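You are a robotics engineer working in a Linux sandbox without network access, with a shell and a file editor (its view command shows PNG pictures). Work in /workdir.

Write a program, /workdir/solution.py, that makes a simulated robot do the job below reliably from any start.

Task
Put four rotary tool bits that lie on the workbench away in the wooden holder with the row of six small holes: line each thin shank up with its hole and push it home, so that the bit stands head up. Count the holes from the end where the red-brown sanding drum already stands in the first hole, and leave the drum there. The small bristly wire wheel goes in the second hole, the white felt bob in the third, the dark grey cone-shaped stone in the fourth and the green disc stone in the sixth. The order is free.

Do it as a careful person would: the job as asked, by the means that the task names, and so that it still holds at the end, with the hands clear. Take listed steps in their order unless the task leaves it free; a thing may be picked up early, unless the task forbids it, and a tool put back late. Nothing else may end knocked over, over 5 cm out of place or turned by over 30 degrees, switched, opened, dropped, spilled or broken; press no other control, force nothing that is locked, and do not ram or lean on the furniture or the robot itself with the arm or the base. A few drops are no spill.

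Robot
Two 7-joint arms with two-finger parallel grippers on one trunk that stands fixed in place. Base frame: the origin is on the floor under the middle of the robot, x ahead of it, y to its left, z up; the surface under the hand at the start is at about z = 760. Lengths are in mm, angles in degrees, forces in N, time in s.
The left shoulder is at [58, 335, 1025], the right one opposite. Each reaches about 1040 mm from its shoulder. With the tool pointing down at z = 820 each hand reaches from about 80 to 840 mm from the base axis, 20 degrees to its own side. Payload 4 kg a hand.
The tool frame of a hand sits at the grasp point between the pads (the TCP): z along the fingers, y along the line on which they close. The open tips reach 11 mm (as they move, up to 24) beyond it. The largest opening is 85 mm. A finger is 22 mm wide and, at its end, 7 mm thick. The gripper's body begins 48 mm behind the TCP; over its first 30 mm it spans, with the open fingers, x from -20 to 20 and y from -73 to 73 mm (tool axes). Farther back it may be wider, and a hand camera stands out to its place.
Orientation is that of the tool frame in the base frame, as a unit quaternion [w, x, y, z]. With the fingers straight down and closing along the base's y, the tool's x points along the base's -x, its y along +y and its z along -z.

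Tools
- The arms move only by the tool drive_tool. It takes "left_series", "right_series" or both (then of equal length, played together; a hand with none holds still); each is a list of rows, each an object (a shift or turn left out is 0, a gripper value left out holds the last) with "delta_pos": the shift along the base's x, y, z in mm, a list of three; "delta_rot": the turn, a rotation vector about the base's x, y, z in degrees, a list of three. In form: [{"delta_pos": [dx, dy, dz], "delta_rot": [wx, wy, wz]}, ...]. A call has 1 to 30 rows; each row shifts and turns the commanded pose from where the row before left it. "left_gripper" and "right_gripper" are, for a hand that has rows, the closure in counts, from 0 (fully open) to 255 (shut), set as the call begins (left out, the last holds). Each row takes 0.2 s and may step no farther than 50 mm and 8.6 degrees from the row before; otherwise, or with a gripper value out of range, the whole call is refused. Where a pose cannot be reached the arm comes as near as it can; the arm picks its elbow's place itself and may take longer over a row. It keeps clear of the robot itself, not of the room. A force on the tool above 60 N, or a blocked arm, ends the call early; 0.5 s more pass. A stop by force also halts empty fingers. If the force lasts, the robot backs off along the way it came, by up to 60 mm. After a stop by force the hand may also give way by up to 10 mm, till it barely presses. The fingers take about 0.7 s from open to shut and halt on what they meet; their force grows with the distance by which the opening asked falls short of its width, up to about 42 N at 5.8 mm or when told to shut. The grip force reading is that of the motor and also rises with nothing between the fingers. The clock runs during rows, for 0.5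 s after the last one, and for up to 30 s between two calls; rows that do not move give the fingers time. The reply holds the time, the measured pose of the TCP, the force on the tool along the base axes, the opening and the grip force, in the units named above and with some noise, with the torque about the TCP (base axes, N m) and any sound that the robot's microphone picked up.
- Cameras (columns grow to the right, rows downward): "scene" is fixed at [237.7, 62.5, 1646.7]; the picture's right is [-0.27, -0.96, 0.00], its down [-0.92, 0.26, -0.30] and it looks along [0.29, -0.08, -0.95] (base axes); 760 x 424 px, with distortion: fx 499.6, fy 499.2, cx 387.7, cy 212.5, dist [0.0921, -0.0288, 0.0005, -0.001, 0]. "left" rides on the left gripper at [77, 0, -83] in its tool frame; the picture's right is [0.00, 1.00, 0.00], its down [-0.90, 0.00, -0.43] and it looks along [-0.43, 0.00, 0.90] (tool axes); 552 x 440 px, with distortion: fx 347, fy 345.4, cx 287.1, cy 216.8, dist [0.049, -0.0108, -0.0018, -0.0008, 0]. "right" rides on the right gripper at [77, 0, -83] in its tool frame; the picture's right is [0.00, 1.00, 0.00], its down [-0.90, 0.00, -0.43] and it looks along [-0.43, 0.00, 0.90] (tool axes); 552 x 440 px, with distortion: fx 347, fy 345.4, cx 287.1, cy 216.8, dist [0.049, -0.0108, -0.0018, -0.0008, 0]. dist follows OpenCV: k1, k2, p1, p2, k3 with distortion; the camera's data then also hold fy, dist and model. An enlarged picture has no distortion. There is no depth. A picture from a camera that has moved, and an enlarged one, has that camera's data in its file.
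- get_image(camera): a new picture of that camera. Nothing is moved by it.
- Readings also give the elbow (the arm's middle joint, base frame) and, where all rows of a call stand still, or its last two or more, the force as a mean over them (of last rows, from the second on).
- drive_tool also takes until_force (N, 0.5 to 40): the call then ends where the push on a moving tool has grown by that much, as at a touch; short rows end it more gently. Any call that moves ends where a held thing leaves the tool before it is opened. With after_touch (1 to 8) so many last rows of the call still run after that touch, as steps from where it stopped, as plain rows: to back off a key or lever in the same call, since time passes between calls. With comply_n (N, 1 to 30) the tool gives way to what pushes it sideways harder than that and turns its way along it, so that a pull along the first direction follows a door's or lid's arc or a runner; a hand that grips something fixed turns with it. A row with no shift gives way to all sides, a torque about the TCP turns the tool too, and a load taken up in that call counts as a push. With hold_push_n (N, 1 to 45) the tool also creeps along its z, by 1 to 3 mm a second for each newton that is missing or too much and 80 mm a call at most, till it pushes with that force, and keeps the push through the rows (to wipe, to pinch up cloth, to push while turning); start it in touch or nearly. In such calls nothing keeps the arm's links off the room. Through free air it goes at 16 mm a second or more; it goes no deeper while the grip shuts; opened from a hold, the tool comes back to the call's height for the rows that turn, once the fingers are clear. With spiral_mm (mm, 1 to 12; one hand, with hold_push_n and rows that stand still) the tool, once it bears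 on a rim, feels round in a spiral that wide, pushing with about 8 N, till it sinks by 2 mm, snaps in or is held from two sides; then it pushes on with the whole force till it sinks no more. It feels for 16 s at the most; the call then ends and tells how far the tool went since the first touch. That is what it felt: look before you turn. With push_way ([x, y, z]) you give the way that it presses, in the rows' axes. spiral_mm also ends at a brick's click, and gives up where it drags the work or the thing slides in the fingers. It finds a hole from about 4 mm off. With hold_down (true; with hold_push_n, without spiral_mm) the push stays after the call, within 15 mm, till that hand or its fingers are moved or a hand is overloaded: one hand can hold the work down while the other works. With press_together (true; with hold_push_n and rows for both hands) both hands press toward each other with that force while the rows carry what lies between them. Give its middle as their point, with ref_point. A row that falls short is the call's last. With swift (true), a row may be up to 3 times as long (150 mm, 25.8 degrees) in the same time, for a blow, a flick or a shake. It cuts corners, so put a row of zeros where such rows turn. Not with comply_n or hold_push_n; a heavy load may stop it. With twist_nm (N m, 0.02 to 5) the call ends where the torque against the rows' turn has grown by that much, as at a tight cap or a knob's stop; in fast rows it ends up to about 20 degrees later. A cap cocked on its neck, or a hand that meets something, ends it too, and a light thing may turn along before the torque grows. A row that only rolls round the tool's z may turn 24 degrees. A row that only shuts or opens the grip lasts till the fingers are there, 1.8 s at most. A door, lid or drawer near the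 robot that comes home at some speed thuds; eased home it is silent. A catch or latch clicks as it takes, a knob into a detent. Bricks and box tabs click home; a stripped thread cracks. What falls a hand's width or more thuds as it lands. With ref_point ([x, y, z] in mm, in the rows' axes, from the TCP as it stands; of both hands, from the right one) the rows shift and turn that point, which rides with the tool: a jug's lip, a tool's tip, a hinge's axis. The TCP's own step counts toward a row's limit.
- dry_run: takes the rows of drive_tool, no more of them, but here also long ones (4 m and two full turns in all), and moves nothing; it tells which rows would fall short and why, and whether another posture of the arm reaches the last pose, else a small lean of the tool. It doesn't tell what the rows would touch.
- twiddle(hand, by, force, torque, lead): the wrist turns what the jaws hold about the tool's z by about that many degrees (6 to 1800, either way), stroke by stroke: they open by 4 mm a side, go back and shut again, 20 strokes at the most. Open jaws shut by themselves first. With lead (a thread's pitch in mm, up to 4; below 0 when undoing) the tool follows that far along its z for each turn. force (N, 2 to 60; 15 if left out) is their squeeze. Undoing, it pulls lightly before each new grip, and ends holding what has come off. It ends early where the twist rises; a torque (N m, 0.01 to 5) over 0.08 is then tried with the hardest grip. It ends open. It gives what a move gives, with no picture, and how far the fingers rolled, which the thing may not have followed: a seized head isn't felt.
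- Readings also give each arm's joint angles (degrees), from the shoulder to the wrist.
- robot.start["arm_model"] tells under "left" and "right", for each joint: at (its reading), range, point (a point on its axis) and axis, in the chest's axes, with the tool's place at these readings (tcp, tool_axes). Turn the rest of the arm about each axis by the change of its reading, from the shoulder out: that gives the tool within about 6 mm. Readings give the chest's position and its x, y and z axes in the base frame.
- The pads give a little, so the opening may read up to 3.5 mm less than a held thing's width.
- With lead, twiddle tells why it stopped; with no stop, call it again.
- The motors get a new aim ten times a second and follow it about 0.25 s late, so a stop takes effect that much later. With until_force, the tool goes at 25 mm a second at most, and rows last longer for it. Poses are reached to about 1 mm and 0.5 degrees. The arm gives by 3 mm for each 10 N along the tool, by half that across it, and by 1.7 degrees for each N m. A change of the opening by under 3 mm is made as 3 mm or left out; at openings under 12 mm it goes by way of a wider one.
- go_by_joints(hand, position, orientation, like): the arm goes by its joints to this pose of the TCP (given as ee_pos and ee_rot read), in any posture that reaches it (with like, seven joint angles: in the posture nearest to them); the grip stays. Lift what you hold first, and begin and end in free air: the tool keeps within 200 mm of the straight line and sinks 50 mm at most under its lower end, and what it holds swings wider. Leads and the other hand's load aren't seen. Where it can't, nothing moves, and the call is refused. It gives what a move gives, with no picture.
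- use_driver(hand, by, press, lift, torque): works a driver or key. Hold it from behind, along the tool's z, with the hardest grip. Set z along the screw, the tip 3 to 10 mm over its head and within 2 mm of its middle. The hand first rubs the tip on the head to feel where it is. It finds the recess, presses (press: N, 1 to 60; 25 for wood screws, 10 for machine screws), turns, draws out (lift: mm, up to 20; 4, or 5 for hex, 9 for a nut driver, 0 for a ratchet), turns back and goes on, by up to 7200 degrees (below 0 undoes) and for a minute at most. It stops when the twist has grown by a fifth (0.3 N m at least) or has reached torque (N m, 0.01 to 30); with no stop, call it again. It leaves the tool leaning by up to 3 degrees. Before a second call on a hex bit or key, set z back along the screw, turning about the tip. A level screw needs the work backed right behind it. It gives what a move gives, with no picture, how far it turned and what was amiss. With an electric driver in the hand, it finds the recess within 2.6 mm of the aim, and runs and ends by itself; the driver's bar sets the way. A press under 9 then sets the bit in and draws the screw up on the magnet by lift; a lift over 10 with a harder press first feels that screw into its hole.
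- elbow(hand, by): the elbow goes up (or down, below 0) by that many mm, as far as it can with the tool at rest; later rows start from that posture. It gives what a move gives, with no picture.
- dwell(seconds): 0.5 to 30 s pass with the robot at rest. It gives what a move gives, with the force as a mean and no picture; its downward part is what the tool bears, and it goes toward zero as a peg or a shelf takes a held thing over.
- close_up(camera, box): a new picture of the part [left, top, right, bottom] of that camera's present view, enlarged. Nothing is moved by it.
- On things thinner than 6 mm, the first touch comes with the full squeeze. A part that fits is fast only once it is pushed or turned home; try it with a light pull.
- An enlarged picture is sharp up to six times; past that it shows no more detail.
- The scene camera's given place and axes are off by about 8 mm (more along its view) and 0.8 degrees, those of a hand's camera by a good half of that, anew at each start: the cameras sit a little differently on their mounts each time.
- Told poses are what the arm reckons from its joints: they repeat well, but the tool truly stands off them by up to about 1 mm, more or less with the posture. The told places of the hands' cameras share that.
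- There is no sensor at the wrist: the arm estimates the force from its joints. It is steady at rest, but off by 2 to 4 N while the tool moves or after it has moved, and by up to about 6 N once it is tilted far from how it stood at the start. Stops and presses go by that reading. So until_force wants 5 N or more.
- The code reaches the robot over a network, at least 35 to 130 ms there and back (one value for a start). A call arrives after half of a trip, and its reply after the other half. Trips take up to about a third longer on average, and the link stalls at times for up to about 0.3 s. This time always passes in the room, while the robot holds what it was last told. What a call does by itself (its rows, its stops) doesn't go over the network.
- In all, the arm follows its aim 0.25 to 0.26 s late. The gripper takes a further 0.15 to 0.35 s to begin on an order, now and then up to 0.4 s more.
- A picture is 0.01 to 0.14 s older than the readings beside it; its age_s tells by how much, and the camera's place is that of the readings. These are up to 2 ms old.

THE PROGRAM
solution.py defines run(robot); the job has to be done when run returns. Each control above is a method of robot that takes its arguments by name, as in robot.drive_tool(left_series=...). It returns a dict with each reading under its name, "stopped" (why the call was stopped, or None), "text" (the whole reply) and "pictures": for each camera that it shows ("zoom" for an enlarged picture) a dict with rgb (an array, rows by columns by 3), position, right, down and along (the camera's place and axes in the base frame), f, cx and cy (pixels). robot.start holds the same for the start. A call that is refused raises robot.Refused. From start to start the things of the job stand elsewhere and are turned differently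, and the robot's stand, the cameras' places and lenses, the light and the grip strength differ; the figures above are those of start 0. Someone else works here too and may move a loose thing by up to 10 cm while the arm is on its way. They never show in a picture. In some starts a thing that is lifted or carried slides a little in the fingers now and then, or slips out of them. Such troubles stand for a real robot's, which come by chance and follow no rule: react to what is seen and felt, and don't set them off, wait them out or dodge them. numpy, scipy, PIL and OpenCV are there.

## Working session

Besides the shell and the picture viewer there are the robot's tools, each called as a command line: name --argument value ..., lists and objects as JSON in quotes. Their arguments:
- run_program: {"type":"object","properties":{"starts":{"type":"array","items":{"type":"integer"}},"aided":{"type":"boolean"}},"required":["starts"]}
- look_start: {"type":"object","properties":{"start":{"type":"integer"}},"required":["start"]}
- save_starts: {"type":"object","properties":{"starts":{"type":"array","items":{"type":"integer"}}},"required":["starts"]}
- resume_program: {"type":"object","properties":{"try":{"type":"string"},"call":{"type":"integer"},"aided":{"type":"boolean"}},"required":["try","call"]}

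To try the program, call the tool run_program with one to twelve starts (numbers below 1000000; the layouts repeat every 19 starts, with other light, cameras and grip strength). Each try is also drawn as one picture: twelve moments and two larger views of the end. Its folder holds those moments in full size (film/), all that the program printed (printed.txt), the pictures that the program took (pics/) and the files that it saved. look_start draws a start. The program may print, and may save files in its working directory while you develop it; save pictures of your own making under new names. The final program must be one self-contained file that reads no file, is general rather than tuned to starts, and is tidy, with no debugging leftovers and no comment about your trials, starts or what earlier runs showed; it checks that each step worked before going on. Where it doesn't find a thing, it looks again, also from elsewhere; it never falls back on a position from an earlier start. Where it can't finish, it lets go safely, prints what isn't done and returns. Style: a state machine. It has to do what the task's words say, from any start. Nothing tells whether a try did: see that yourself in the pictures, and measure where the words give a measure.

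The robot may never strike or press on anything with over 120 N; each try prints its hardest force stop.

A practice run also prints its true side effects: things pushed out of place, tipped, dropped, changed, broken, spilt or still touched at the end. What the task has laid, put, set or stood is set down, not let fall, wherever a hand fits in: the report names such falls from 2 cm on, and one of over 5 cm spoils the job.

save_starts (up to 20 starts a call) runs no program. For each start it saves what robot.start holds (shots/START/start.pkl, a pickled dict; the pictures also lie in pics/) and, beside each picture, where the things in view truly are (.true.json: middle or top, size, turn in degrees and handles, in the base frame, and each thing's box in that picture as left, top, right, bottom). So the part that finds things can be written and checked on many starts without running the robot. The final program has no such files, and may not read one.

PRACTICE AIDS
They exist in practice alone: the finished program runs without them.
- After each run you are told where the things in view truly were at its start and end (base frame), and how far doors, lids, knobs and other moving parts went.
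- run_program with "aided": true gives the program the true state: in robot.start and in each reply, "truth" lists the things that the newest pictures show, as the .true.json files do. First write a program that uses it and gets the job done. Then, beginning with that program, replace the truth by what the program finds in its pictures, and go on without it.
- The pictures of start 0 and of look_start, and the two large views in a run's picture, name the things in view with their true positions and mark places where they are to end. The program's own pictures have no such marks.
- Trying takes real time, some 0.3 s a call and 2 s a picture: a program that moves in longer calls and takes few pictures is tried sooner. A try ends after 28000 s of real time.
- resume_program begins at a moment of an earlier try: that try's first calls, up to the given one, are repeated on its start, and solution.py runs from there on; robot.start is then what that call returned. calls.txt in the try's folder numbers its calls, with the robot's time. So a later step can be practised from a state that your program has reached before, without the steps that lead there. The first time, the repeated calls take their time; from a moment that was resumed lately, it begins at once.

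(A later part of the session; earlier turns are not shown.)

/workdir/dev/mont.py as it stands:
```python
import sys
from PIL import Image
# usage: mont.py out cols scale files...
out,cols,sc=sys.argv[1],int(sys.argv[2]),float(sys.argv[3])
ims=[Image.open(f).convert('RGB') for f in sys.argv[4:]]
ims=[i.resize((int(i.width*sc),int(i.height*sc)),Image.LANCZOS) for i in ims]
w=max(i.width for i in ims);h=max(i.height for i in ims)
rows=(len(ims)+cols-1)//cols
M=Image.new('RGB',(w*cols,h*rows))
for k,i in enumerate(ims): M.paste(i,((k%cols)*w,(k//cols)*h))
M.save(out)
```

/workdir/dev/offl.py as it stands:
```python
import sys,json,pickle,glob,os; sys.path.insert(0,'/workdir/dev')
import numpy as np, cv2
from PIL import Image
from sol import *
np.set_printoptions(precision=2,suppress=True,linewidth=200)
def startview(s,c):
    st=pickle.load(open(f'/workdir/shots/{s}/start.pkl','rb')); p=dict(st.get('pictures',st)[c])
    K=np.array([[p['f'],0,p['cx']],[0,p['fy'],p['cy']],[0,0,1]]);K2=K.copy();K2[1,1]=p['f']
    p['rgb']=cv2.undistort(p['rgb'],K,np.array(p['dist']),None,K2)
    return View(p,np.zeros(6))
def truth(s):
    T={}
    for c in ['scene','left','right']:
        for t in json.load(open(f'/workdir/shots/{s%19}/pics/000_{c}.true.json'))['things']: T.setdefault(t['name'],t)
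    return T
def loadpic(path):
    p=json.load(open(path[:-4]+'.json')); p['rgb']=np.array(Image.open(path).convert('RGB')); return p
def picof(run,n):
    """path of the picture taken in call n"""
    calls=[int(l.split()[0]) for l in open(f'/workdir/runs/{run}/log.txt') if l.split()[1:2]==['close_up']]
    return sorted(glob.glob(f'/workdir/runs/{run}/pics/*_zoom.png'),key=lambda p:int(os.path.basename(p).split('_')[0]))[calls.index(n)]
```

run_program --starts '[57,58,59,60,61,62,63,64,65,66]'

```text
start 57: the program ran to its end; ended at 784 s after 497 calls; force stops 0; side effects: none; picture: runs/025_start57/film.png
truly, at the start (base frame, mm): wire brush wheel middle [463.0, 25.0, 779.0], turned -126.0 degrees; bit holder second hole top [640.0, 148.0, 765.0], turned -90.0 degrees; felt polishing bob middle [520.0, 120.0, 766.0], turned 0.0 degrees; bit holder third hole top [640.0, 116.0, 765.0], turned -90.0 degrees; cone grinding stone middle [555.0, 0.0, 765.0], turned -90.0 degrees; bit holder fourth hole top [640.0, 84.0, 765.0], turned -90.0 degrees; disc grinding stone middle [598.0, -120.0, 766.0], turned -90.0 degrees; bit holder sixth hole top [640.0, 20.0, 765.0], turned -90.0 degrees; sanding drum middle [640.0, 180.0, 786.0], turned -90.0 degrees; bit holder middle [640.0, 100.0, 771.0], turned -90.0 degrees; wood scrap middle [705.0, -220.0, 769.0], turned -70.0 degrees; engraving burr middle [529.0, -400.0, 762.0], turned -90.0 degrees; rotary tool cord middle [776.0, 447.0, 767.0]
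truly, at the end (base frame, mm): wire brush wheel middle [638.0, 20.0, 784.0], turned -37.0 degrees; bit holder second hole top [640.0, 148.0, 765.0], turned -91.0 degrees; felt polishing bob middle [638.0, 53.0, 785.0], turned -81.0 degrees; bit holder third hole top [639.0, 116.0, 765.0], turned -91.0 degrees; cone grinding stone middle [639.0, 84.0, 790.0], turned 176.0 degrees; bit holder fourth hole top [639.0, 84.0, 765.0], turned -91.0 degrees; disc grinding stone middle [639.0, 149.0, 784.0], turned -172.0 degrees; bit holder sixth hole top [638.0, 20.0, 765.0], turned -91.0 degrees; pencil middle [480.0, -500.0, 764.0], turned -90.0 degrees; engraving burr middle [529.0, -400.0, 762.0], turned -90.0 degrees; drill bit middle [571.0, -410.0, 761.0], turned -90.0 degrees; pine offcut middle [710.0, -360.0, 769.0], turned -87.0 degrees; rotary tool cord middle [776.0, 447.0, 767.0]; sanding drum middle [639.0, 181.0, 787.0], turned -91.0 degrees; wood scrap middle [705.0, -220.0, 769.0], turned -70.0 degrees
truly, parts that move: rotary tool speed dial turns from 0 (shut) to 180 (open) degrees: 120 at the start, 120 to 120 on the way, 120 at the end; rotary tool power switch slides from 0 (shut) to 13 (open) mm: 0 at the start, 0 to 0 on the way, 0 at the end; shaft lock button slides from 0 (shut) to 3 (open) mm: -0 at the start, -0 to -0 on the way, -0 at the end; depth guide thumb screw turns from 0 (shut) to 180 (open) degrees: 0 at the start, 0 to 0 on the way, 0 at the end; g clamp screw bar turns from 0 (shut) to -200 (open) degrees: 0 at the start, 0 to 0 on the way, 0 at the end; depth guide bell slides from 0 (shut) to 12 (open) mm: -0 at the start, -0 to -0 on the way, -0 at the end
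the wire wheel stands in hole 2
push_home: the shank does not go into its hole
line_up: the felt bob has turned in the fingers
the felt bob stands in hole 3
the cone stone stands in hole 4
the disc stone stands in hole 6

start 58: the program ran to its end; ended at 451 s after 313 calls; force stops 0; side effects: none; picture: runs/025_start58/film.png
truly, at the start (base frame, mm): wire brush wheel middle [513.0, 194.0, 779.0], turned -141.0 degrees; bit holder second hole top [590.0, 48.0, 765.0], turned -90.0 degrees; felt polishing bob middle [470.0, 20.0, 766.0], turned 0.0 degrees; bit holder third hole top [590.0, 16.0, 765.0], turned -90.0 degrees; cone grinding stone middle [505.0, -100.0, 765.0], turned -90.0 degrees; bit holder fourth hole top [590.0, -16.0, 765.0], turned -90.0 degrees; disc grinding stone middle [548.0, -220.0, 766.0], turned -90.0 degrees; bit holder sixth hole top [590.0, -80.0, 765.0], turned -90.0 degrees; sanding drum middle [590.0, 80.0, 786.0], turned -90.0 degrees; bit holder middle [590.0, 0.0, 771.0], turned -90.0 degrees; rotary tool cord middle [726.0, 347.0, 767.0]; rotary tool speed dial middle [754.0, -61.0, 816.0], turned to 120.0 degrees (shut 0.0, open 180.0); rotary tool power switch middle [762.0, -94.0, 815.0], slid to 0.0 (shut 0.0, open 13.0); wood scrap middle [655.0, -320.0, 769.0], turned -70.0 degrees; rotary tool middle [763.0, -97.0, 786.0], turned -166.0 degrees; engraving burr middle [479.0, -500.0, 762.0], turned -90.0 degrees
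truly, at the end (base frame, mm): wire brush wheel middle [589.0, 48.0, 784.0], turned 90.0 degrees; bit holder second hole top [589.0, 48.0, 765.0], turned -90.0 degrees; felt polishing bob middle [589.0, 16.0, 785.0], turned -167.0 degrees; bit holder third hole top [589.0, 16.0, 765.0], turned -90.0 degrees; cone grinding stone middle [589.0, -16.0, 790.0], turned -3.0 degrees; bit holder fourth hole top [589.0, -16.0, 765.0], turned -90.0 degrees; disc grinding stone middle [590.0, -81.0, 784.0], turned 26.0 degrees; bit holder sixth hole top [590.0, -80.0, 765.0], turned -90.0 degrees; drill bit middle [521.0, -510.0, 761.0], turned -90.0 degrees; engraving burr middle [479.0, -500.0, 762.0], turned -90.0 degrees; pine offcut middle [660.0, -460.0, 769.0], turned -87.0 degrees; pencil middle [430.0, -600.0, 764.0], turned -90.0 degrees; g clamp screw bar middle [643.0, -634.0, 771.0], turned to 0.0 degrees (shut 0.0, open -200.0); wood scrap middle [655.0, -320.0, 769.0], turned -70.0 degrees; rotary tool cord middle [726.0, 347.0, 767.0]; g clamp middle [672.0, -708.0, 771.0], turned -90.0 degrees
truly, parts that move: rotary tool speed dial turns from 0 (shut) to 180 (open) degrees: 120 at the start, 120 to 120 on the way, 120 at the end; rotary tool power switch slides from 0 (shut) to 13 (open) mm: 0 at the start, 0 to 0 on the way, 0 at the end; shaft lock button slides from 0 (shut) to 3 (open) mm: -0 at the start, -0 to -0 on the way, -0 at the end; depth guide thumb screw turns from 0 (shut) to 180 (open) degrees: 0 at the start, 0 to 0 on the way, 0 at the end; depth guide bell slides from 0 (shut) to 12 (open) mm: -0 at the start, -0 to -0 on the way, -0 at the end; g clamp screw bar turns from 0 (shut) to -200 (open) degrees: 0 at the start, 0 to 0 on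 the way, 0 at the end
the wire wheel stands in hole 2
the felt bob stands in hole 3
the cone stone stands in hole 4
the disc stone stands in hole 6

start 59: the program ran to its end; ended at 482 s after 323 calls; force stops 0; side effects: none; picture: runs/025_start59/film.png
truly, at the start (base frame, mm): wire brush wheel middle [586.0, 14.0, 779.0], turned -109.0 degrees; bit holder second hole top [640.0, 98.0, 765.0], turned -90.0 degrees; felt polishing bob middle [520.0, 70.0, 766.0], turned 0.0 degrees; bit holder third hole top [640.0, 66.0, 765.0], turned -90.0 degrees; cone grinding stone middle [555.0, -50.0, 765.0], turned -90.0 degrees; bit holder fourth hole top [640.0, 34.0, 765.0], turned -90.0 degrees; disc grinding stone middle [598.0, -170.0, 766.0], turned -90.0 degrees; bit holder sixth hole top [640.0, -30.0, 765.0], turned -90.0 degrees; sanding drum middle [640.0, 130.0, 786.0], turned -90.0 degrees; wood scrap middle [705.0, -270.0, 769.0], turned -70.0 degrees; engraving burr middle [529.0, -450.0, 762.0], turned -90.0 degrees; bit holder middle [640.0, 50.0, 771.0], turned -90.0 degrees; drill bit middle [571.0, -460.0, 761.0], turned -90.0 degrees; pine offcut middle [710.0, -410.0, 769.0], turned -87.0 degrees; pencil middle [480.0, -550.0, 764.0], turned -90.0 degrees; depth guide thumb screw middle [839.0, -152.0, 819.0], turned to 0.0 degrees (shut 0.0, open 180.0)
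truly, at the end (base frame, mm): wire brush wheel middle [640.0, 98.0, 784.0], turned 162.0 degrees; bit holder second hole top [640.0, 98.0, 765.0], turned -90.0 degrees; felt polishing bob middle [641.0, 65.0, 785.0], turned 172.0 degrees; bit holder third hole top [640.0, 66.0, 765.0], turned -90.0 degrees; cone grinding stone middle [640.0, 33.0, 790.0], turned 11.0 degrees; bit holder fourth hole top [640.0, 34.0, 765.0], turned -90.0 degrees; disc grinding stone middle [641.0, -31.0, 784.0], turned 11.0 degrees; bit holder sixth hole top [640.0, -30.0, 765.0], turned -90.0 degrees; engraving burr middle [529.0, -450.0, 762.0], turned -90.0 degrees; pencil middle [480.0, -550.0, 764.0], turned -90.0 degrees; drill bit middle [571.0, -460.0, 761.0], turned -90.0 degrees; rotary tool cord middle [776.0, 397.0, 767.0]; sanding drum middle [640.0, 130.0, 786.0], turned -90.0 degrees
truly, parts that move: depth guide thumb screw turns from 0 (shut) to 180 (open) degrees: 0 at the start, 0 to 0 on the way, 0 at the end; g clamp screw bar turns from 0 (shut) to -200 (open) degrees: 0 at the start, 0 to 0 on the way, 0 at the end; rotary tool speed dial turns from 0 (shut) to 180 (open) degrees: 120 at the start, 120 to 120 on the way, 120 at the end; rotary tool power switch slides from 0 (shut) to 13 (open) mm: 0 at the start, 0 to 0 on the way, 0 at the end; shaft lock button slides from 0 (shut) to 3 (open) mm: -0 at the start, -0 to -0 on the way, -0 at the end; depth guide bell slides from 0 (shut) to 12 (open) mm: -0 at the start, -0 to -0 on the way, -0 at the end
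the wire wheel stands in hole 2
the felt bob stands in hole 3
the cone stone stands in hole 4
the disc stone stands in hole 6

start 60: the program ran to its end; ended at 479 s after 338 calls; force stops 0; side effects: none; picture: runs/025_start60/film.png
truly, at the start (base frame, mm): wire brush wheel middle [353.0, 324.0, 779.0], turned -56.0 degrees; bit holder second hole top [590.0, 148.0, 765.0], turned -90.0 degrees; felt polishing bob middle [470.0, 120.0, 766.0], turned 0.0 degrees; bit holder third hole top [590.0, 116.0, 765.0], turned -90.0 degrees; cone grinding stone middle [505.0, 0.0, 765.0], turned -90.0 degrees; bit holder fourth hole top [590.0, 84.0, 765.0], turned -90.0 degrees; disc grinding stone middle [548.0, -120.0, 766.0], turned -90.0 degrees; bit holder sixth hole top [590.0, 20.0, 765.0], turned -90.0 degrees; sanding drum middle [590.0, 180.0, 786.0], turned -90.0 degrees; rotary tool cord middle [726.0, 447.0, 767.0]; bit holder middle [590.0, 100.0, 771.0], turned -90.0 degrees; wood scrap middle [655.0, -220.0, 769.0], turned -70.0 degrees; rotary tool power switch middle [762.0, 6.0, 815.0], slid to 0.0 (shut 0.0, open 13.0); rotary tool speed dial middle [754.0, 39.0, 816.0], turned to 120.0 degrees (shut 0.0, open 180.0); depth guide thumb screw middle [789.0, -102.0, 819.0], turned to 0.0 degrees (shut 0.0, open 180.0); shaft lock button middle [782.0, -74.0, 806.0], slid to -0.0 (shut 0.0, open 3.0)
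truly, at the end (base frame, mm): wire brush wheel middle [590.0, 148.0, 785.0], turned -174.0 degrees; bit holder second hole top [589.0, 148.0, 765.0], turned -90.0 degrees; felt polishing bob middle [589.0, 116.0, 785.0], turned 171.0 degrees; bit holder third hole top [590.0, 116.0, 765.0], turned -90.0 degrees; cone grinding stone middle [590.0, 84.0, 790.0], turned 11.0 degrees; bit holder fourth hole top [590.0, 84.0, 765.0], turned -90.0 degrees; disc grinding stone middle [590.0, 20.0, 784.0], turned 1.0 degrees; bit holder sixth hole top [590.0, 20.0, 765.0], turned -90.0 degrees; drill bit middle [521.0, -410.0, 761.0], turned -90.0 degrees; pencil middle [430.0, -500.0, 764.0], turned -90.0 degrees; engraving burr middle [479.0, -400.0, 762.0], turned -90.0 degrees; g clamp screw bar middle [643.0, -534.0, 771.0], turned to 0.0 degrees (shut 0.0, open -200.0); g clamp pad middle [643.0, -609.0, 771.0], slid to 0.0 (shut -39.0, open 39.0); pine offcut middle [660.0, -360.0, 769.0], turned -87.0 degrees; g clamp middle [672.0, -608.0, 771.0], turned -90.0 degrees; rotary tool cord middle [726.0, 447.0, 767.0]
truly, parts that move: rotary tool power switch slides from 0 (shut) to 13 (open) mm: 0 at the start, 0 to 0 on the way, 0 at the end; rotary tool speed dial turns from 0 (shut) to 180 (open) degrees: 120 at the start, 120 to 120 on the way, 120 at the end; depth guide thumb screw turns from 0 (shut) to 180 (open) degrees: 0 at the start, 0 to 0 on the way, 0 at the end; shaft lock button slides from 0 (shut) to 3 (open) mm: -0 at the start, -0 to -0 on the way, -0 at the end; g clamp screw bar turns from 0 (shut) to -200 (open) degrees: 0 at the start, 0 to 0 on the way, 0 at the end; depth guide bell slides from 0 (shut) to 12 (open) mm: -0 at the start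, -0 to -0 on the way, -0 at the end; g clamp pad slides from -39 (shut) to 39 (open) mm: 0 at the start, 0 to 0 on the way, 0 at the end
take: the wire wheel is not where it was
the wire wheel stands in hole 2
the felt bob stands in hole 3
the cone stone stands in hole 4
the disc stone stands in hole 6

start 61: the program ran to its end; ended at 434 s after 285 calls; force stops 0; side effects: none; picture: runs/025_start61/film.png
truly, at the start (base frame, mm): wire brush wheel middle [377.0, -22.0, 779.0], turned -75.0 degrees; bit holder second hole top [590.0, 48.0, 765.0], turned -90.0 degrees; felt polishing bob middle [470.0, 20.0, 766.0], turned 0.0 degrees; bit holder third hole top [590.0, 16.0, 765.0], turned -90.0 degrees; cone grinding stone middle [505.0, -100.0, 765.0], turned -90.0 degrees; bit holder fourth hole top [590.0, -16.0, 765.0], turned -90.0 degrees; disc grinding stone middle [548.0, -220.0, 766.0], turned -90.0 degrees; bit holder sixth hole top [590.0, -80.0, 765.0], turned -90.0 degrees; sanding drum middle [590.0, 80.0, 786.0], turned -90.0 degrees; bit holder middle [590.0, 0.0, 771.0], turned -90.0 degrees; wood scrap middle [655.0, -320.0, 769.0], turned -70.0 degrees; depth guide thumb screw middle [789.0, -202.0, 819.0], turned to 0.0 degrees (shut 0.0, open 180.0); rotary tool power switch middle [762.0, -94.0, 815.0], slid to 0.0 (shut 0.0, open 13.0); shaft lock button middle [782.0, -174.0, 806.0], slid to -0.0 (shut 0.0, open 3.0); rotary tool speed dial middle [754.0, -61.0, 816.0], turned to 120.0 degrees (shut 0.0, open 180.0); depth guide middle [789.0, -200.0, 789.0], turned -166.0 degrees
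truly, at the end (base frame, mm): wire brush wheel middle [590.0, 49.0, 784.0], turned -165.0 degrees; bit holder second hole top [590.0, 48.0, 765.0], turned -90.0 degrees; felt polishing bob middle [590.0, 17.0, 785.0], turned -164.0 degrees; bit holder third hole top [590.0, 16.0, 765.0], turned -90.0 degrees; cone grinding stone middle [590.0, -16.0, 790.0], turned 13.0 degrees; bit holder fourth hole top [590.0, -16.0, 765.0], turned -90.0 degrees; disc grinding stone middle [590.0, -80.0, 784.0], turned 7.0 degrees; bit holder sixth hole top [590.0, -80.0, 765.0], turned -90.0 degrees; drill bit middle [521.0, -510.0, 761.0], turned -90.0 degrees; engraving burr middle [479.0, -500.0, 762.0], turned -90.0 degrees; pencil middle [430.0, -600.0, 764.0], turned -90.0 degrees; pine offcut middle [660.0, -460.0, 769.0], turned -87.0 degrees; g clamp screw bar middle [643.0, -634.0, 771.0], turned to 0.0 degrees (shut 0.0, open -200.0); wood scrap middle [655.0, -320.0, 769.0], turned -70.0 degrees; rotary tool cord middle [726.0, 347.0, 767.0]; g clamp pad middle [643.0, -709.0, 771.0], slid to 0.0 (shut -39.0, open 39.0)
truly, parts that move: depth guide thumb screw turns from 0 (shut) to 180 (open) degrees: 0 at the start, 0 to 0 on the way, 0 at the end; rotary tool power switch slides from 0 (shut) to 13 (open) mm: 0 at the start, 0 to 0 on the way, 0 at the end; shaft lock button slides from 0 (shut) to 3 (open) mm: -0 at the start, -0 to -0 on the way, -0 at the end; rotary tool speed dial turns from 0 (shut) to 180 (open) degrees: 120 at the start, 120 to 120 on the way, 120 at the end; depth guide bell slides from 0 (shut) to 12 (open) mm: -0 at the start, -0 to -0 on the way, -0 at the end; g clamp screw bar turns from 0 (shut) to -200 (open) degrees: 0 at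 the start, 0 to 0 on the way, 0 at the end; g clamp pad slides from -39 (shut) to 39 (open) mm: 0 at the start, 0 to 0 on the way, 0 at the end
the wire wheel stands in hole 2
the felt bob stands in hole 3
the cone stone stands in hole 4
the disc stone stands in hole 6

start 62: the program ran to its end; ended at 474 s after 313 calls; force stops 0; side effects: none; picture: runs/025_start62/film.png
truly, at the start (base frame, mm): wire brush wheel middle [552.0, 378.0, 779.0], turned 63.0 degrees; bit holder second hole top [590.0, 148.0, 765.0], turned -90.0 degrees; felt polishing bob middle [470.0, 120.0, 766.0], turned 0.0 degrees; bit holder third hole top [590.0, 116.0, 765.0], turned -90.0 degrees; cone grinding stone middle [505.0, 0.0, 765.0], turned -90.0 degrees; bit holder fourth hole top [590.0, 84.0, 765.0], turned -90.0 degrees; disc grinding stone middle [548.0, -120.0, 766.0], turned -90.0 degrees; bit holder sixth hole top [590.0, 20.0, 765.0], turned -90.0 degrees; wood scrap middle [655.0, -220.0, 769.0], turned -70.0 degrees; sanding drum middle [590.0, 180.0, 786.0], turned -90.0 degrees; pine offcut middle [660.0, -360.0, 769.0], turned -87.0 degrees; engraving burr middle [479.0, -400.0, 762.0], turned -90.0 degrees; depth guide thumb screw middle [789.0, -102.0, 819.0], turned to 0.0 degrees (shut 0.0, open 180.0); drill bit middle [521.0, -410.0, 761.0], turned -90.0 degrees; shaft lock button middle [782.0, -74.0, 806.0], slid to -0.0 (shut 0.0, open 3.0); depth guide bell middle [793.0, -119.0, 793.0], slid to -0.0 (shut 0.0, open 12.0)
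truly, at the end (base frame, mm): wire brush wheel middle [589.0, 148.0, 784.0], turned 3.0 degrees; bit holder second hole top [590.0, 148.0, 765.0], turned -90.0 degrees; felt polishing bob middle [590.0, 116.0, 785.0], turned 178.0 degrees; bit holder third hole top [590.0, 116.0, 765.0], turned -90.0 degrees; cone grinding stone middle [590.0, 85.0, 790.0], turned -3.0 degrees; bit holder fourth hole top [590.0, 84.0, 765.0], turned -90.0 degrees; disc grinding stone middle [590.0, 20.0, 784.0], turned -5.0 degrees; bit holder sixth hole top [590.0, 20.0, 765.0], turned -90.0 degrees; drill bit middle [521.0, -410.0, 761.0], turned -90.0 degrees; pencil middle [430.0, -500.0, 764.0], turned -90.0 degrees; engraving burr middle [479.0, -400.0, 762.0], turned -90.0 degrees; g clamp screw bar middle [643.0, -534.0, 771.0], turned to 0.0 degrees (shut 0.0, open -200.0); g clamp pad middle [643.0, -609.0, 771.0], slid to 0.0 (shut -39.0, open 39.0); pine offcut middle [660.0, -360.0, 769.0], turned -87.0 degrees; g clamp middle [672.0, -608.0, 771.0], turned -90.0 degrees; rotary tool cord middle [726.0, 447.0, 767.0]
truly, parts that move: depth guide thumb screw turns from 0 (shut) to 180 (open) degrees: 0 at the start, 0 to 0 on the way, 0 at the end; shaft lock button slides from 0 (shut) to 3 (open) mm: -0 at the start, -0 to -0 on the way, -0 at the end; depth guide bell slides from 0 (shut) to 12 (open) mm: -0 at the start, -0 to -0 on the way, -0 at the end; rotary tool speed dial turns from 0 (shut) to 180 (open) degrees: 120 at the start, 120 to 120 on the way, 120 at the end; rotary tool power switch slides from 0 (shut) to 13 (open) mm: 0 at the start, 0 to 0 on the way, 0 at the end; g clamp screw bar turns from 0 (shut) to -200 (open) degrees: 0 at the start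, 0 to 0 on the way, 0 at the end; g clamp pad slides from -39 (shut) to 39 (open) mm: 0 at the start, 0 to 0 on the way, 0 at the end
the wire wheel stands in hole 2
the felt bob stands in hole 3
the cone stone stands in hole 4
the disc stone stands in hole 6

start 63: the program ran to its end; ended at 466 s after 322 calls; force stops 0; side effects: none; picture: runs/025_start63/film.png
truly, at the start (base frame, mm): wire brush wheel middle [526.0, 294.0, 779.0], turned 3.0 degrees; bit holder second hole top [590.0, 98.0, 765.0], turned -90.0 degrees; felt polishing bob middle [470.0, 70.0, 766.0], turned 0.0 degrees; bit holder third hole top [590.0, 66.0, 765.0], turned -90.0 degrees; cone grinding stone middle [505.0, -50.0, 765.0], turned -90.0 degrees; bit holder fourth hole top [590.0, 34.0, 765.0], turned -90.0 degrees; disc grinding stone middle [548.0, -170.0, 766.0], turned -90.0 degrees; bit holder sixth hole top [590.0, -30.0, 765.0], turned -90.0 degrees; wood scrap middle [655.0, -270.0, 769.0], turned -70.0 degrees; sanding drum middle [590.0, 130.0, 786.0], turned -90.0 degrees; engraving burr middle [479.0, -450.0, 762.0], turned -90.0 degrees; drill bit middle [521.0, -460.0, 761.0], turned -90.0 degrees; pine offcut middle [660.0, -410.0, 769.0], turned -87.0 degrees; bit holder middle [590.0, 50.0, 771.0], turned -90.0 degrees; depth guide thumb screw middle [789.0, -152.0, 819.0], turned to 0.0 degrees (shut 0.0, open 180.0); shaft lock button middle [782.0, -124.0, 806.0], slid to -0.0 (shut 0.0, open 3.0)
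truly, at the end (base frame, mm): wire brush wheel middle [590.0, 98.0, 784.0], turned -116.0 degrees; bit holder second hole top [590.0, 98.0, 765.0], turned -90.0 degrees; felt polishing bob middle [589.0, 65.0, 785.0], turned -167.0 degrees; bit holder third hole top [590.0, 66.0, 765.0], turned -90.0 degrees; cone grinding stone middle [590.0, 33.0, 790.0], turned 10.0 degrees; bit holder fourth hole top [590.0, 34.0, 765.0], turned -90.0 degrees; disc grinding stone middle [590.0, -31.0, 784.0], turned 3.0 degrees; bit holder sixth hole top [590.0, -30.0, 765.0], turned -90.0 degrees; drill bit middle [521.0, -460.0, 761.0], turned -90.0 degrees; engraving burr middle [479.0, -450.0, 762.0], turned -90.0 degrees; pencil middle [430.0, -550.0, 764.0], turned -90.0 degrees; pine offcut middle [660.0, -410.0, 769.0], turned -87.0 degrees; g clamp screw bar middle [643.0, -584.0, 771.0], turned to 0.0 degrees (shut 0.0, open -200.0); g clamp pad middle [643.0, -659.0, 771.0], slid to 0.0 (shut -39.0, open 39.0); rotary tool cord middle [726.0, 397.0, 767.0]; g clamp middle [672.0, -658.0, 771.0], turned -90.0 degrees
truly, parts that move: depth guide thumb screw turns from 0 (shut) to 180 (open) degrees: 0 at the start, 0 to 0 on the way, 0 at the end; shaft lock button slides from 0 (shut) to 3 (open) mm: -0 at the start, -0 to -0 on the way, -0 at the end; rotary tool speed dial turns from 0 (shut) to 180 (open) degrees: 120 at the start, 120 to 120 on the way, 120 at the end; rotary tool power switch slides from 0 (shut) to 13 (open) mm: 0 at the start, 0 to 0 on the way, 0 at the end; depth guide bell slides from 0 (shut) to 12 (open) mm: -0 at the start, -0 to -0 on the way, -0 at the end; g clamp screw bar turns from 0 (shut) to -200 (open) degrees: 0 at the start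, 0 to 0 on the way, 0 at the end; g clamp pad slides from -39 (shut) to 39 (open) mm: 0 at the start, 0 to 0 on the way, 0 at the end
the wire wheel stands in hole 2
the felt bob stands in hole 3
the cone stone stands in hole 4
the disc stone stands in hole 6

start 64: the program ran to its end; ended at 589 s after 405 calls; force stops 0; side effects: none; picture: runs/025_start64/film.png
truly, at the start (base frame, mm): wire brush wheel middle [444.0, 306.0, 779.0], turned 36.0 degrees; bit holder second hole top [590.0, 98.0, 765.0], turned -90.0 degrees; felt polishing bob middle [470.0, 70.0, 766.0], turned 0.0 degrees; bit holder third hole top [590.0, 66.0, 765.0], turned -90.0 degrees; cone grinding stone middle [505.0, -50.0, 765.0], turned -90.0 degrees; bit holder fourth hole top [590.0, 34.0, 765.0], turned -90.0 degrees; disc grinding stone middle [548.0, -170.0, 766.0], turned -90.0 degrees; bit holder sixth hole top [590.0, -30.0, 765.0], turned -90.0 degrees; sanding drum middle [590.0, 130.0, 786.0], turned -90.0 degrees; wood scrap middle [655.0, -270.0, 769.0], turned -70.0 degrees; bit holder middle [590.0, 50.0, 771.0], turned -90.0 degrees; rotary tool cord middle [726.0, 397.0, 767.0]; engraving burr middle [479.0, -450.0, 762.0], turned -90.0 degrees; drill bit middle [521.0, -460.0, 761.0], turned -90.0 degrees; rotary tool power switch middle [762.0, -44.0, 815.0], slid to 0.0 (shut 0.0, open 13.0); depth guide thumb screw middle [789.0, -152.0, 819.0], turned to 0.0 degrees (shut 0.0, open 180.0)
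truly, at the end (base frame, mm): wire brush wheel middle [589.0, 98.0, 784.0], turned -85.0 degrees; bit holder second hole top [590.0, 98.0, 765.0], turned -90.0 degrees; felt polishing bob middle [591.0, 65.0, 785.0], turned -158.0 degrees; bit holder third hole top [590.0, 66.0, 765.0], turned -90.0 degrees; cone grinding stone middle [591.0, 33.0, 791.0], turned -122.0 degrees; bit holder fourth hole top [590.0, 34.0, 765.0], turned -90.0 degrees; disc grinding stone middle [591.0, -30.0, 784.0], turned 5.0 degrees; bit holder sixth hole top [590.0, -30.0, 765.0], turned -90.0 degrees; drill bit middle [521.0, -460.0, 761.0], turned -90.0 degrees; engraving burr middle [479.0, -450.0, 762.0], turned -90.0 degrees; pencil middle [430.0, -550.0, 764.0], turned -90.0 degrees; pine offcut middle [660.0, -410.0, 769.0], turned -87.0 degrees; g clamp screw bar middle [643.0, -584.0, 771.0], turned to 0.0 degrees (shut 0.0, open -200.0); g clamp pad middle [643.0, -659.0, 771.0], slid to 0.0 (shut -39.0, open 39.0); rotary tool cord middle [726.0, 397.0, 767.0]; g clamp middle [672.0, -658.0, 771.0], turned -90.0 degrees
truly, parts that move: rotary tool power switch slides from 0 (shut) to 13 (open) mm: 0 at the start, 0 to 0 on the way, 0 at the end; depth guide thumb screw turns from 0 (shut) to 180 (open) degrees: 0 at the start, 0 to 0 on the way, 0 at the end; rotary tool speed dial turns from 0 (shut) to 180 (open) degrees: 120 at the start, 120 to 120 on the way, 120 at the end; shaft lock button slides from 0 (shut) to 3 (open) mm: -0 at the start, -0 to -0 on the way, -0 at the end; g clamp screw bar turns from 0 (shut) to -200 (open) degrees: 0 at the start, 0 to 0 on the way, 0 at the end; depth guide bell slides from 0 (shut) to 12 (open) mm: -0 at the start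, -0 to -0 on the way, -0 at the end; g clamp pad slides from -39 (shut) to 39 (open) mm: 0 at the start, 0 to 0 on the way, 0 at the end
the wire wheel stands in hole 2
the felt bob stands in hole 3
verify: the cone stone does not stand in its hole
the cone stone stands in hole 4
the disc stone stands in hole 6

start 65: the program ran to its end; ended at 481 s after 311 calls; force stops 0; side effects: none; picture: runs/025_start65/film.png
truly, at the start (base frame, mm): wire brush wheel middle [581.0, 393.0, 779.0], turned 170.0 degrees; bit holder second hole top [590.0, 148.0, 765.0], turned -90.0 degrees; felt polishing bob middle [470.0, 120.0, 766.0], turned 0.0 degrees; bit holder third hole top [590.0, 116.0, 765.0], turned -90.0 degrees; cone grinding stone middle [505.0, 0.0, 765.0], turned -90.0 degrees; bit holder fourth hole top [590.0, 84.0, 765.0], turned -90.0 degrees; disc grinding stone middle [548.0, -120.0, 766.0], turned -90.0 degrees; bit holder sixth hole top [590.0, 20.0, 765.0], turned -90.0 degrees; sanding drum middle [590.0, 180.0, 786.0], turned -90.0 degrees; wood scrap middle [655.0, -220.0, 769.0], turned -70.0 degrees; bit holder middle [590.0, 100.0, 771.0], turned -90.0 degrees; depth guide thumb screw middle [789.0, -102.0, 819.0], turned to 0.0 degrees (shut 0.0, open 180.0); shaft lock button middle [782.0, -74.0, 806.0], slid to -0.0 (shut 0.0, open 3.0); rotary tool power switch middle [762.0, 6.0, 815.0], slid to 0.0 (shut 0.0, open 13.0); depth guide bell middle [793.0, -119.0, 793.0], slid to -0.0 (shut 0.0, open 12.0); depth guide middle [789.0, -100.0, 789.0], turned -166.0 degrees
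truly, at the end (base frame, mm): wire brush wheel middle [590.0, 148.0, 784.0], turned 123.0 degrees; bit holder second hole top [590.0, 148.0, 765.0], turned -90.0 degrees; felt polishing bob middle [590.0, 115.0, 785.0], turned -168.0 degrees; bit holder third hole top [590.0, 116.0, 765.0], turned -90.0 degrees; cone grinding stone middle [590.0, 83.0, 790.0], turned 5.0 degrees; bit holder fourth hole top [590.0, 84.0, 765.0], turned -90.0 degrees; disc grinding stone middle [591.0, 20.0, 784.0], turned 3.0 degrees; bit holder sixth hole top [590.0, 20.0, 765.0], turned -90.0 degrees; drill bit middle [521.0, -410.0, 761.0], turned -90.0 degrees; pencil middle [430.0, -500.0, 764.0], turned -90.0 degrees; engraving burr middle [479.0, -400.0, 762.0], turned -90.0 degrees; g clamp screw bar middle [643.0, -534.0, 771.0], turned to 0.0 degrees (shut 0.0, open -200.0); g clamp pad middle [643.0, -609.0, 771.0], slid to 0.0 (shut -39.0, open 39.0); pine offcut middle [660.0, -360.0, 769.0], turned -87.0 degrees; g clamp middle [672.0, -608.0, 771.0], turned -90.0 degrees; rotary tool cord middle [726.0, 447.0, 767.0]
truly, parts that move: depth guide thumb screw turns from 0 (shut) to 180 (open) degrees: 0 at the start, 0 to 0 on the way, 0 at the end; shaft lock button slides from 0 (shut) to 3 (open) mm: -0 at the start, -0 to -0 on the way, -0 at the end; rotary tool power switch slides from 0 (shut) to 13 (open) mm: 0 at the start, 0 to 0 on the way, 0 at the end; depth guide bell slides from 0 (shut) to 12 (open) mm: -0 at the start, -0 to -0 on the way, -0 at the end; rotary tool speed dial turns from 0 (shut) to 180 (open) degrees: 120 at the start, 120 to 120 on the way, 120 at the end; g clamp screw bar turns from 0 (shut) to -200 (open) degrees: 0 at the start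, 0 to 0 on the way, 0 at the end; g clamp pad slides from -39 (shut) to 39 (open) mm: 0 at the start, 0 to 0 on the way, 0 at the end
the wire wheel stands in hole 2
the felt bob stands in hole 3
the cone stone stands in hole 4
the disc stone stands in hole 6

start 66: the program ran to its end; ended at 438 s after 292 calls; force stops 0; side effects: none; picture: runs/025_start66/film.png
truly, at the start (base frame, mm): wire brush wheel middle [334.0, 5.0, 779.0], turned 52.0 degrees; bit holder second hole top [540.0, 98.0, 765.0], turned -90.0 degrees; felt polishing bob middle [420.0, 70.0, 766.0], turned 0.0 degrees; bit holder third hole top [540.0, 66.0, 765.0], turned -90.0 degrees; cone grinding stone middle [455.0, -50.0, 765.0], turned -90.0 degrees; bit holder fourth hole top [540.0, 34.0, 765.0], turned -90.0 degrees; disc grinding stone middle [498.0, -170.0, 766.0], turned -90.0 degrees; bit holder sixth hole top [540.0, -30.0, 765.0], turned -90.0 degrees; sanding drum middle [540.0, 130.0, 786.0], turned -90.0 degrees; bit holder middle [540.0, 50.0, 771.0], turned -90.0 degrees; rotary tool cord middle [676.0, 398.0, 767.0]; wood scrap middle [605.0, -270.0, 769.0], turned -70.0 degrees; rotary tool speed dial middle [704.0, -11.0, 816.0], turned to 120.0 degrees (shut 0.0, open 180.0); depth guide thumb screw middle [739.0, -152.0, 819.0], turned to 0.0 degrees (shut 0.0, open 180.0); rotary tool power switch middle [712.0, -44.0, 815.0], slid to 0.0 (shut 0.0, open 13.0); shaft lock button middle [732.0, -124.0, 806.0], slid to -0.0 (shut 0.0, open 3.0)
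truly, at the end (base frame, mm): wire brush wheel middle [539.0, 98.0, 784.0], turned -38.0 degrees; bit holder second hole top [540.0, 98.0, 765.0], turned -90.0 degrees; felt polishing bob middle [540.0, 66.0, 785.0], turned 167.0 degrees; bit holder third hole top [540.0, 66.0, 765.0], turned -90.0 degrees; cone grinding stone middle [540.0, 34.0, 790.0], turned 8.0 degrees; bit holder fourth hole top [540.0, 34.0, 765.0], turned -90.0 degrees; disc grinding stone middle [540.0, -30.0, 784.0], turned 7.0 degrees; bit holder sixth hole top [540.0, -30.0, 765.0], turned -90.0 degrees; drill bit middle [471.0, -460.0, 761.0], turned -90.0 degrees; engraving burr middle [429.0, -450.0, 762.0], turned -90.0 degrees; pine offcut middle [610.0, -410.0, 769.0], turned -87.0 degrees; g clamp screw bar middle [593.0, -584.0, 771.0], turned to 0.0 degrees (shut 0.0, open -200.0); pencil middle [380.0, -550.0, 764.0], turned -90.0 degrees; rotary tool cord middle [676.0, 398.0, 767.0]; g clamp pad middle [593.0, -659.0, 771.0], slid to 0.0 (shut -39.0, open 39.0); g clamp middle [622.0, -658.0, 771.0], turned -90.0 degrees
truly, parts that move: rotary tool speed dial turns from 0 (shut) to 180 (open) degrees: 120 at the start, 120 to 120 on the way, 120 at the end; depth guide thumb screw turns from 0 (shut) to 180 (open) degrees: 0 at the start, 0 to 0 on the way, 0 at the end; rotary tool power switch slides from 0 (shut) to 13 (open) mm: 0 at the start, 0 to 0 on the way, 0 at the end; shaft lock button slides from 0 (shut) to 3 (open) mm: -0 at the start, -0 to -0 on the way, -0 at the end; g clamp screw bar turns from 0 (shut) to -200 (open) degrees: 0 at the start, 0 to 0 on the way, 0 at the end; depth guide bell slides from 0 (shut) to 12 (open) mm: -0 at the start,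 -0 to -0 on the way, -0 at the end; g clamp pad slides from -39 (shut) to 39 (open) mm: 0 at the start, 0 to 0 on the way, 0 at the end
the wire wheel stands in hole 2
the felt bob stands in hole 3
the cone stone stands in hole 4
the disc stone stands in hole 6
```

```bash
cd /workdir; python dev/summ.py 025; grep -n "holder\|cal " runs/025_start57/log.txt | cut -c1-250; head -12 runs/025_start57/log.txt | cut -c1-200; cat dev/show.py; ls runs/025_start57/pics | head -5; grep -h "  holder" runs/02*/log.txt | sed 's/.*) \[/[/' | tr '\n' ' '
```

```text
025_start57 pics 92 swings 4 finds 7 inspects 1
     rim x3 felt bob tip [ 0.38  0.84 11.2 ]
     rim x3 felt bob tip [-0.83  0.14 10.19]
     rim x3 felt bob tip [ 0.41 -0.3  10.88]
     push_home: the shank does not go into its hole
     == set_down felt bob 
     line_up: the felt bob has turned in the fingers
     == set_down felt bob 
     rim x1 cone stone tip [ 0.26  0.57 11.21]
     == set_down disc stone 
025_start58 pics 84 swings 2 finds 4 inspects 1
     offset [2.  0.4 0. ] 0.88 0.72
025_start59 pics 67 swings 1 finds 4 inspects 1
     offset [ 2.28 -1.01  0.  ] 0.79 0.00
     rim x2 felt bob tip [ 0.08  0.47 10.78]
     offset [ 1.31  2.03 -0.  ] 0.90 0.64
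025_start60 pics 81 swings 0 finds 5 inspects 1
     offset None 0.53 0.19
     take: the wire wheel is not where it was
     seen dhead [ 0.    2.84 -0.11] dtip [-1.52  1.45 -0.05] tip [-1.34  0.8  11.93] tilt 3.2 plain [0.69, 0.51]
025_start61 pics 63 swings 0 finds 4 inspects 1
     rim x1 disc stone tip [-0.27 -0.42 10.94]
025_start62 pics 70 swings 1 finds 4 inspects 1
025_start63 pics 72 swings 0 finds 4 inspects 1
     seen dhead [0.22 0.79 0.05] dtip [0.5  2.89 0.11] tip [-0.77  4.03 11.21] tilt 3.4 plain [0.65, 0.65]
     rim x2 disc stone tip [ 0.33  0.45 11.06]
025_start64 pics 88 swings 1 finds 6 inspects 1
     offset [ 2.   -1.52 -0.  ] 0.88 0.68
     verify: the cone stone does not stand in its hole
     == set_down cone stone 
025_start65 pics 71 swings 1 finds 4 inspects 1
     rim x1 wire wheel tip [-0.3  -1.06 11.16]
     offset [ 0.04 -1.98 -0.  ] 0.88 0.58
     rim x1 felt bob tip [-1.08 -0.18 10.28]
025_start66 pics 65 swings 1 finds 4 inspects 1
     rim x1 disc stone tip [-0.67 -0.15 11.09]
7:  holder Holder(first_hole=array([639.53, -39.24, 782.  ]), direction=89.55788536809801) [0.3]
42:  cal 30 (Holder(first_hole=array([640.88, -12.13, 781.81]), direction=np.float64(89.6718397880199)), {'left': array([-0.11,  2.72, -4.7 , -0.09, -0.09,  0.35]), 'right': array([ 4.21,  1.  , -5.13, -0.14,  0.29,  0.1 ])}, 0.2460586059903349)
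202:  holder Holder(first_hole=array([642.04, 213.4 , 781.81]), direction=-90.76620814476402) [0.41, 0.48]
267:  holder Holder(first_hole=array([639.  , -11.43, 781.81]), direction=89.24596222196482) [0.31, 0.48]
== prepare  
1 t1.3 drive l 1 {'left_gripper': 0} [ 474.7  265.7 1039.9] [-180.   90.] gap 85.2 F [0. 0. 0.] J [ -9  18 -24  88   7  76 164]  
2 t2.0 drive r 1 {'right_gripper': 0} [ 445.9 -115.  1085.6] [180.  90.] gap 85.2 F [0.  0.2 0.1] J [ 10  20 -28  77  10  85 142]  
4 t7.4 drive l 24 {} [ 509.3  479.8 1010.1] [ 0. 85.] gap 85.2 F [ 0.5 -0.3  1.4] J [-9 21 15 88 -8 67 26]  
6 t12.2 drive r 21 {} [ 533.6  -30.8 1081.9] [25. 78.] gap 85.2 F [ 0.   0.1 -0.8] J [35 25  3 68  0 74 -7]  
7 close_up {'camera': 'right', 'box': [0, 0, 552, 440]}
  holder Holder(first_hole=array([639.53, -39.24, 782.  ]), direction=89.55788536809801) [0.3]
9 t14.7 drive r 8 {} [595.7 -62.6 885.1] [70. 45.] gap 85.2 F [1.4 1.4 0.7] J [-24  54 -54 100   3  17  62]  
10 t15.8 drive r 3 {} [597.2 -62.4 857.1] [70. 45.] gap 85.2 F [1.5 1.3 1.8] J [-24  57 -53 101   4  14  63]  
11 close_up {'camera': 'right', 'box': [120, 0, 454, 266]}
12 t16.9 drive r 2 {} [596.6 -62.3 885.8] [70. 45.] gap 85.2 F [ 1.9  1.  -0.6] J [-24  54 -54 100   3  17  61]  
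14 t19.3 drive r 9 {} [579.3  34.6 915. ] [20. 77.] gap 85.2 F [-0.2 -0.4  0.1] J [ 42  42   9  71  -3  55 -14]  
from offl import *
import subprocess
# show.py cols scale run:n ...
fs=[];run=None
for a in sys.argv[3:]:
    if ':' in a: run,a=a.split(':')
    fs.append(picof(run,int(a)))
subprocess.run(['python','/workdir/dev/mont.py','/workdir/my/m.png',sys.argv[1],sys.argv[2]]+fs)
000_left.json
000_left.png
000_right.json
000_right.png
000_scene.json
[0.64] [0.59] [0.59] [0.81] [0.56] [0.75] [0.68] [0.61] [0.65] [0.68, 0.58, 0.87] [0.73, 0.61, 0.86, 0.74] [0.63] [0.58, 0.34] [0.66, 0.38, 0.86] [0.67, 0.39, 0.85, 0.72] [0.7] [0.65] [0.65] [0.65] [0.67] [0.67] [0.67] [0.67, 0.9] [0.64, 0.72, 0.47] [0.61, 0.77, 0.44] [0.61, 0.75, 0.45] [0.61, 0.65, 0.49] [0.59, 0.69, 0.48] [0.65, 0.68, 0.48] [0.64, 0.69, 0.48] [0.65, 0.7, 0.48] [0.64, 0.68, 0.48] [0.65, 0.69, 0.49] [0.6, 0.69, 0.49] [0.58, 0.68, 0.48] [0.58, 0.67, 0.48] [0.59, 0.68, 0.48] [0.61, 0.76, 0.44] [0.63] [0.63] [0.63] [0.64] [0.63] [0.78] [0.58] [0.66] [0.3] [0.41, 0.48] [0.31, 0.48] [0.77] [0.53] [0.66] [0.68] [0.6] [0.57] [0.59] [0.58] [0.59, 0.46, 0.88] [0.78] [0.61] 
```

```bash
cd /workdir/dev; python show.py 3 1 025_start57:7 11 $(grep -n "close_up" ../runs/025_start57/log.txt | sed -n 3,6p | sed 's/.*:\([0-9]*\) close.*/\1/' | tr '\n' ' '); cat offl.py
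```

```text
import sys,json,pickle,glob,os; sys.path.insert(0,'/workdir/dev')
import numpy as np, cv2
from PIL import Image
from sol import *
np.set_printoptions(precision=2,suppress=True,linewidth=200)
def startview(s,c):
    st=pickle.load(open(f'/workdir/shots/{s}/start.pkl','rb')); p=dict(st.get('pictures',st)[c])
    K=np.array([[p['f'],0,p['cx']],[0,p['fy'],p['cy']],[0,0,1]]);K2=K.copy();K2[1,1]=p['f']
    p['rgb']=cv2.undistort(p['rgb'],K,np.array(p['dist']),None,K2)
    return View(p,np.zeros(6))
def truth(s):
    T={}
    for c in ['scene','left','right']:
        for t in json.load(open(f'/workdir/shots/{s%19}/pics/000_{c}.true.json'))['things']: T.setdefault(t['name'],t)
    return T
def loadpic(path):
    p=json.load(open(path[:-4]+'.json')); p['rgb']=np.array(Image.open(path).convert('RGB')); return p
def picof(run,n):
    """path of the picture taken in call n"""
    calls=[int(l.split()[0]) for l in open(f'/workdir/runs/{run}/log.txt') if l.split()[1:2]==['close_up']]
    return sorted(glob.glob(f'/workdir/runs/{run}/pics/*_zoom.png'),key=lambda p:int(os.path.basename(p).split('_')[0]))[calls.index(n)]
```

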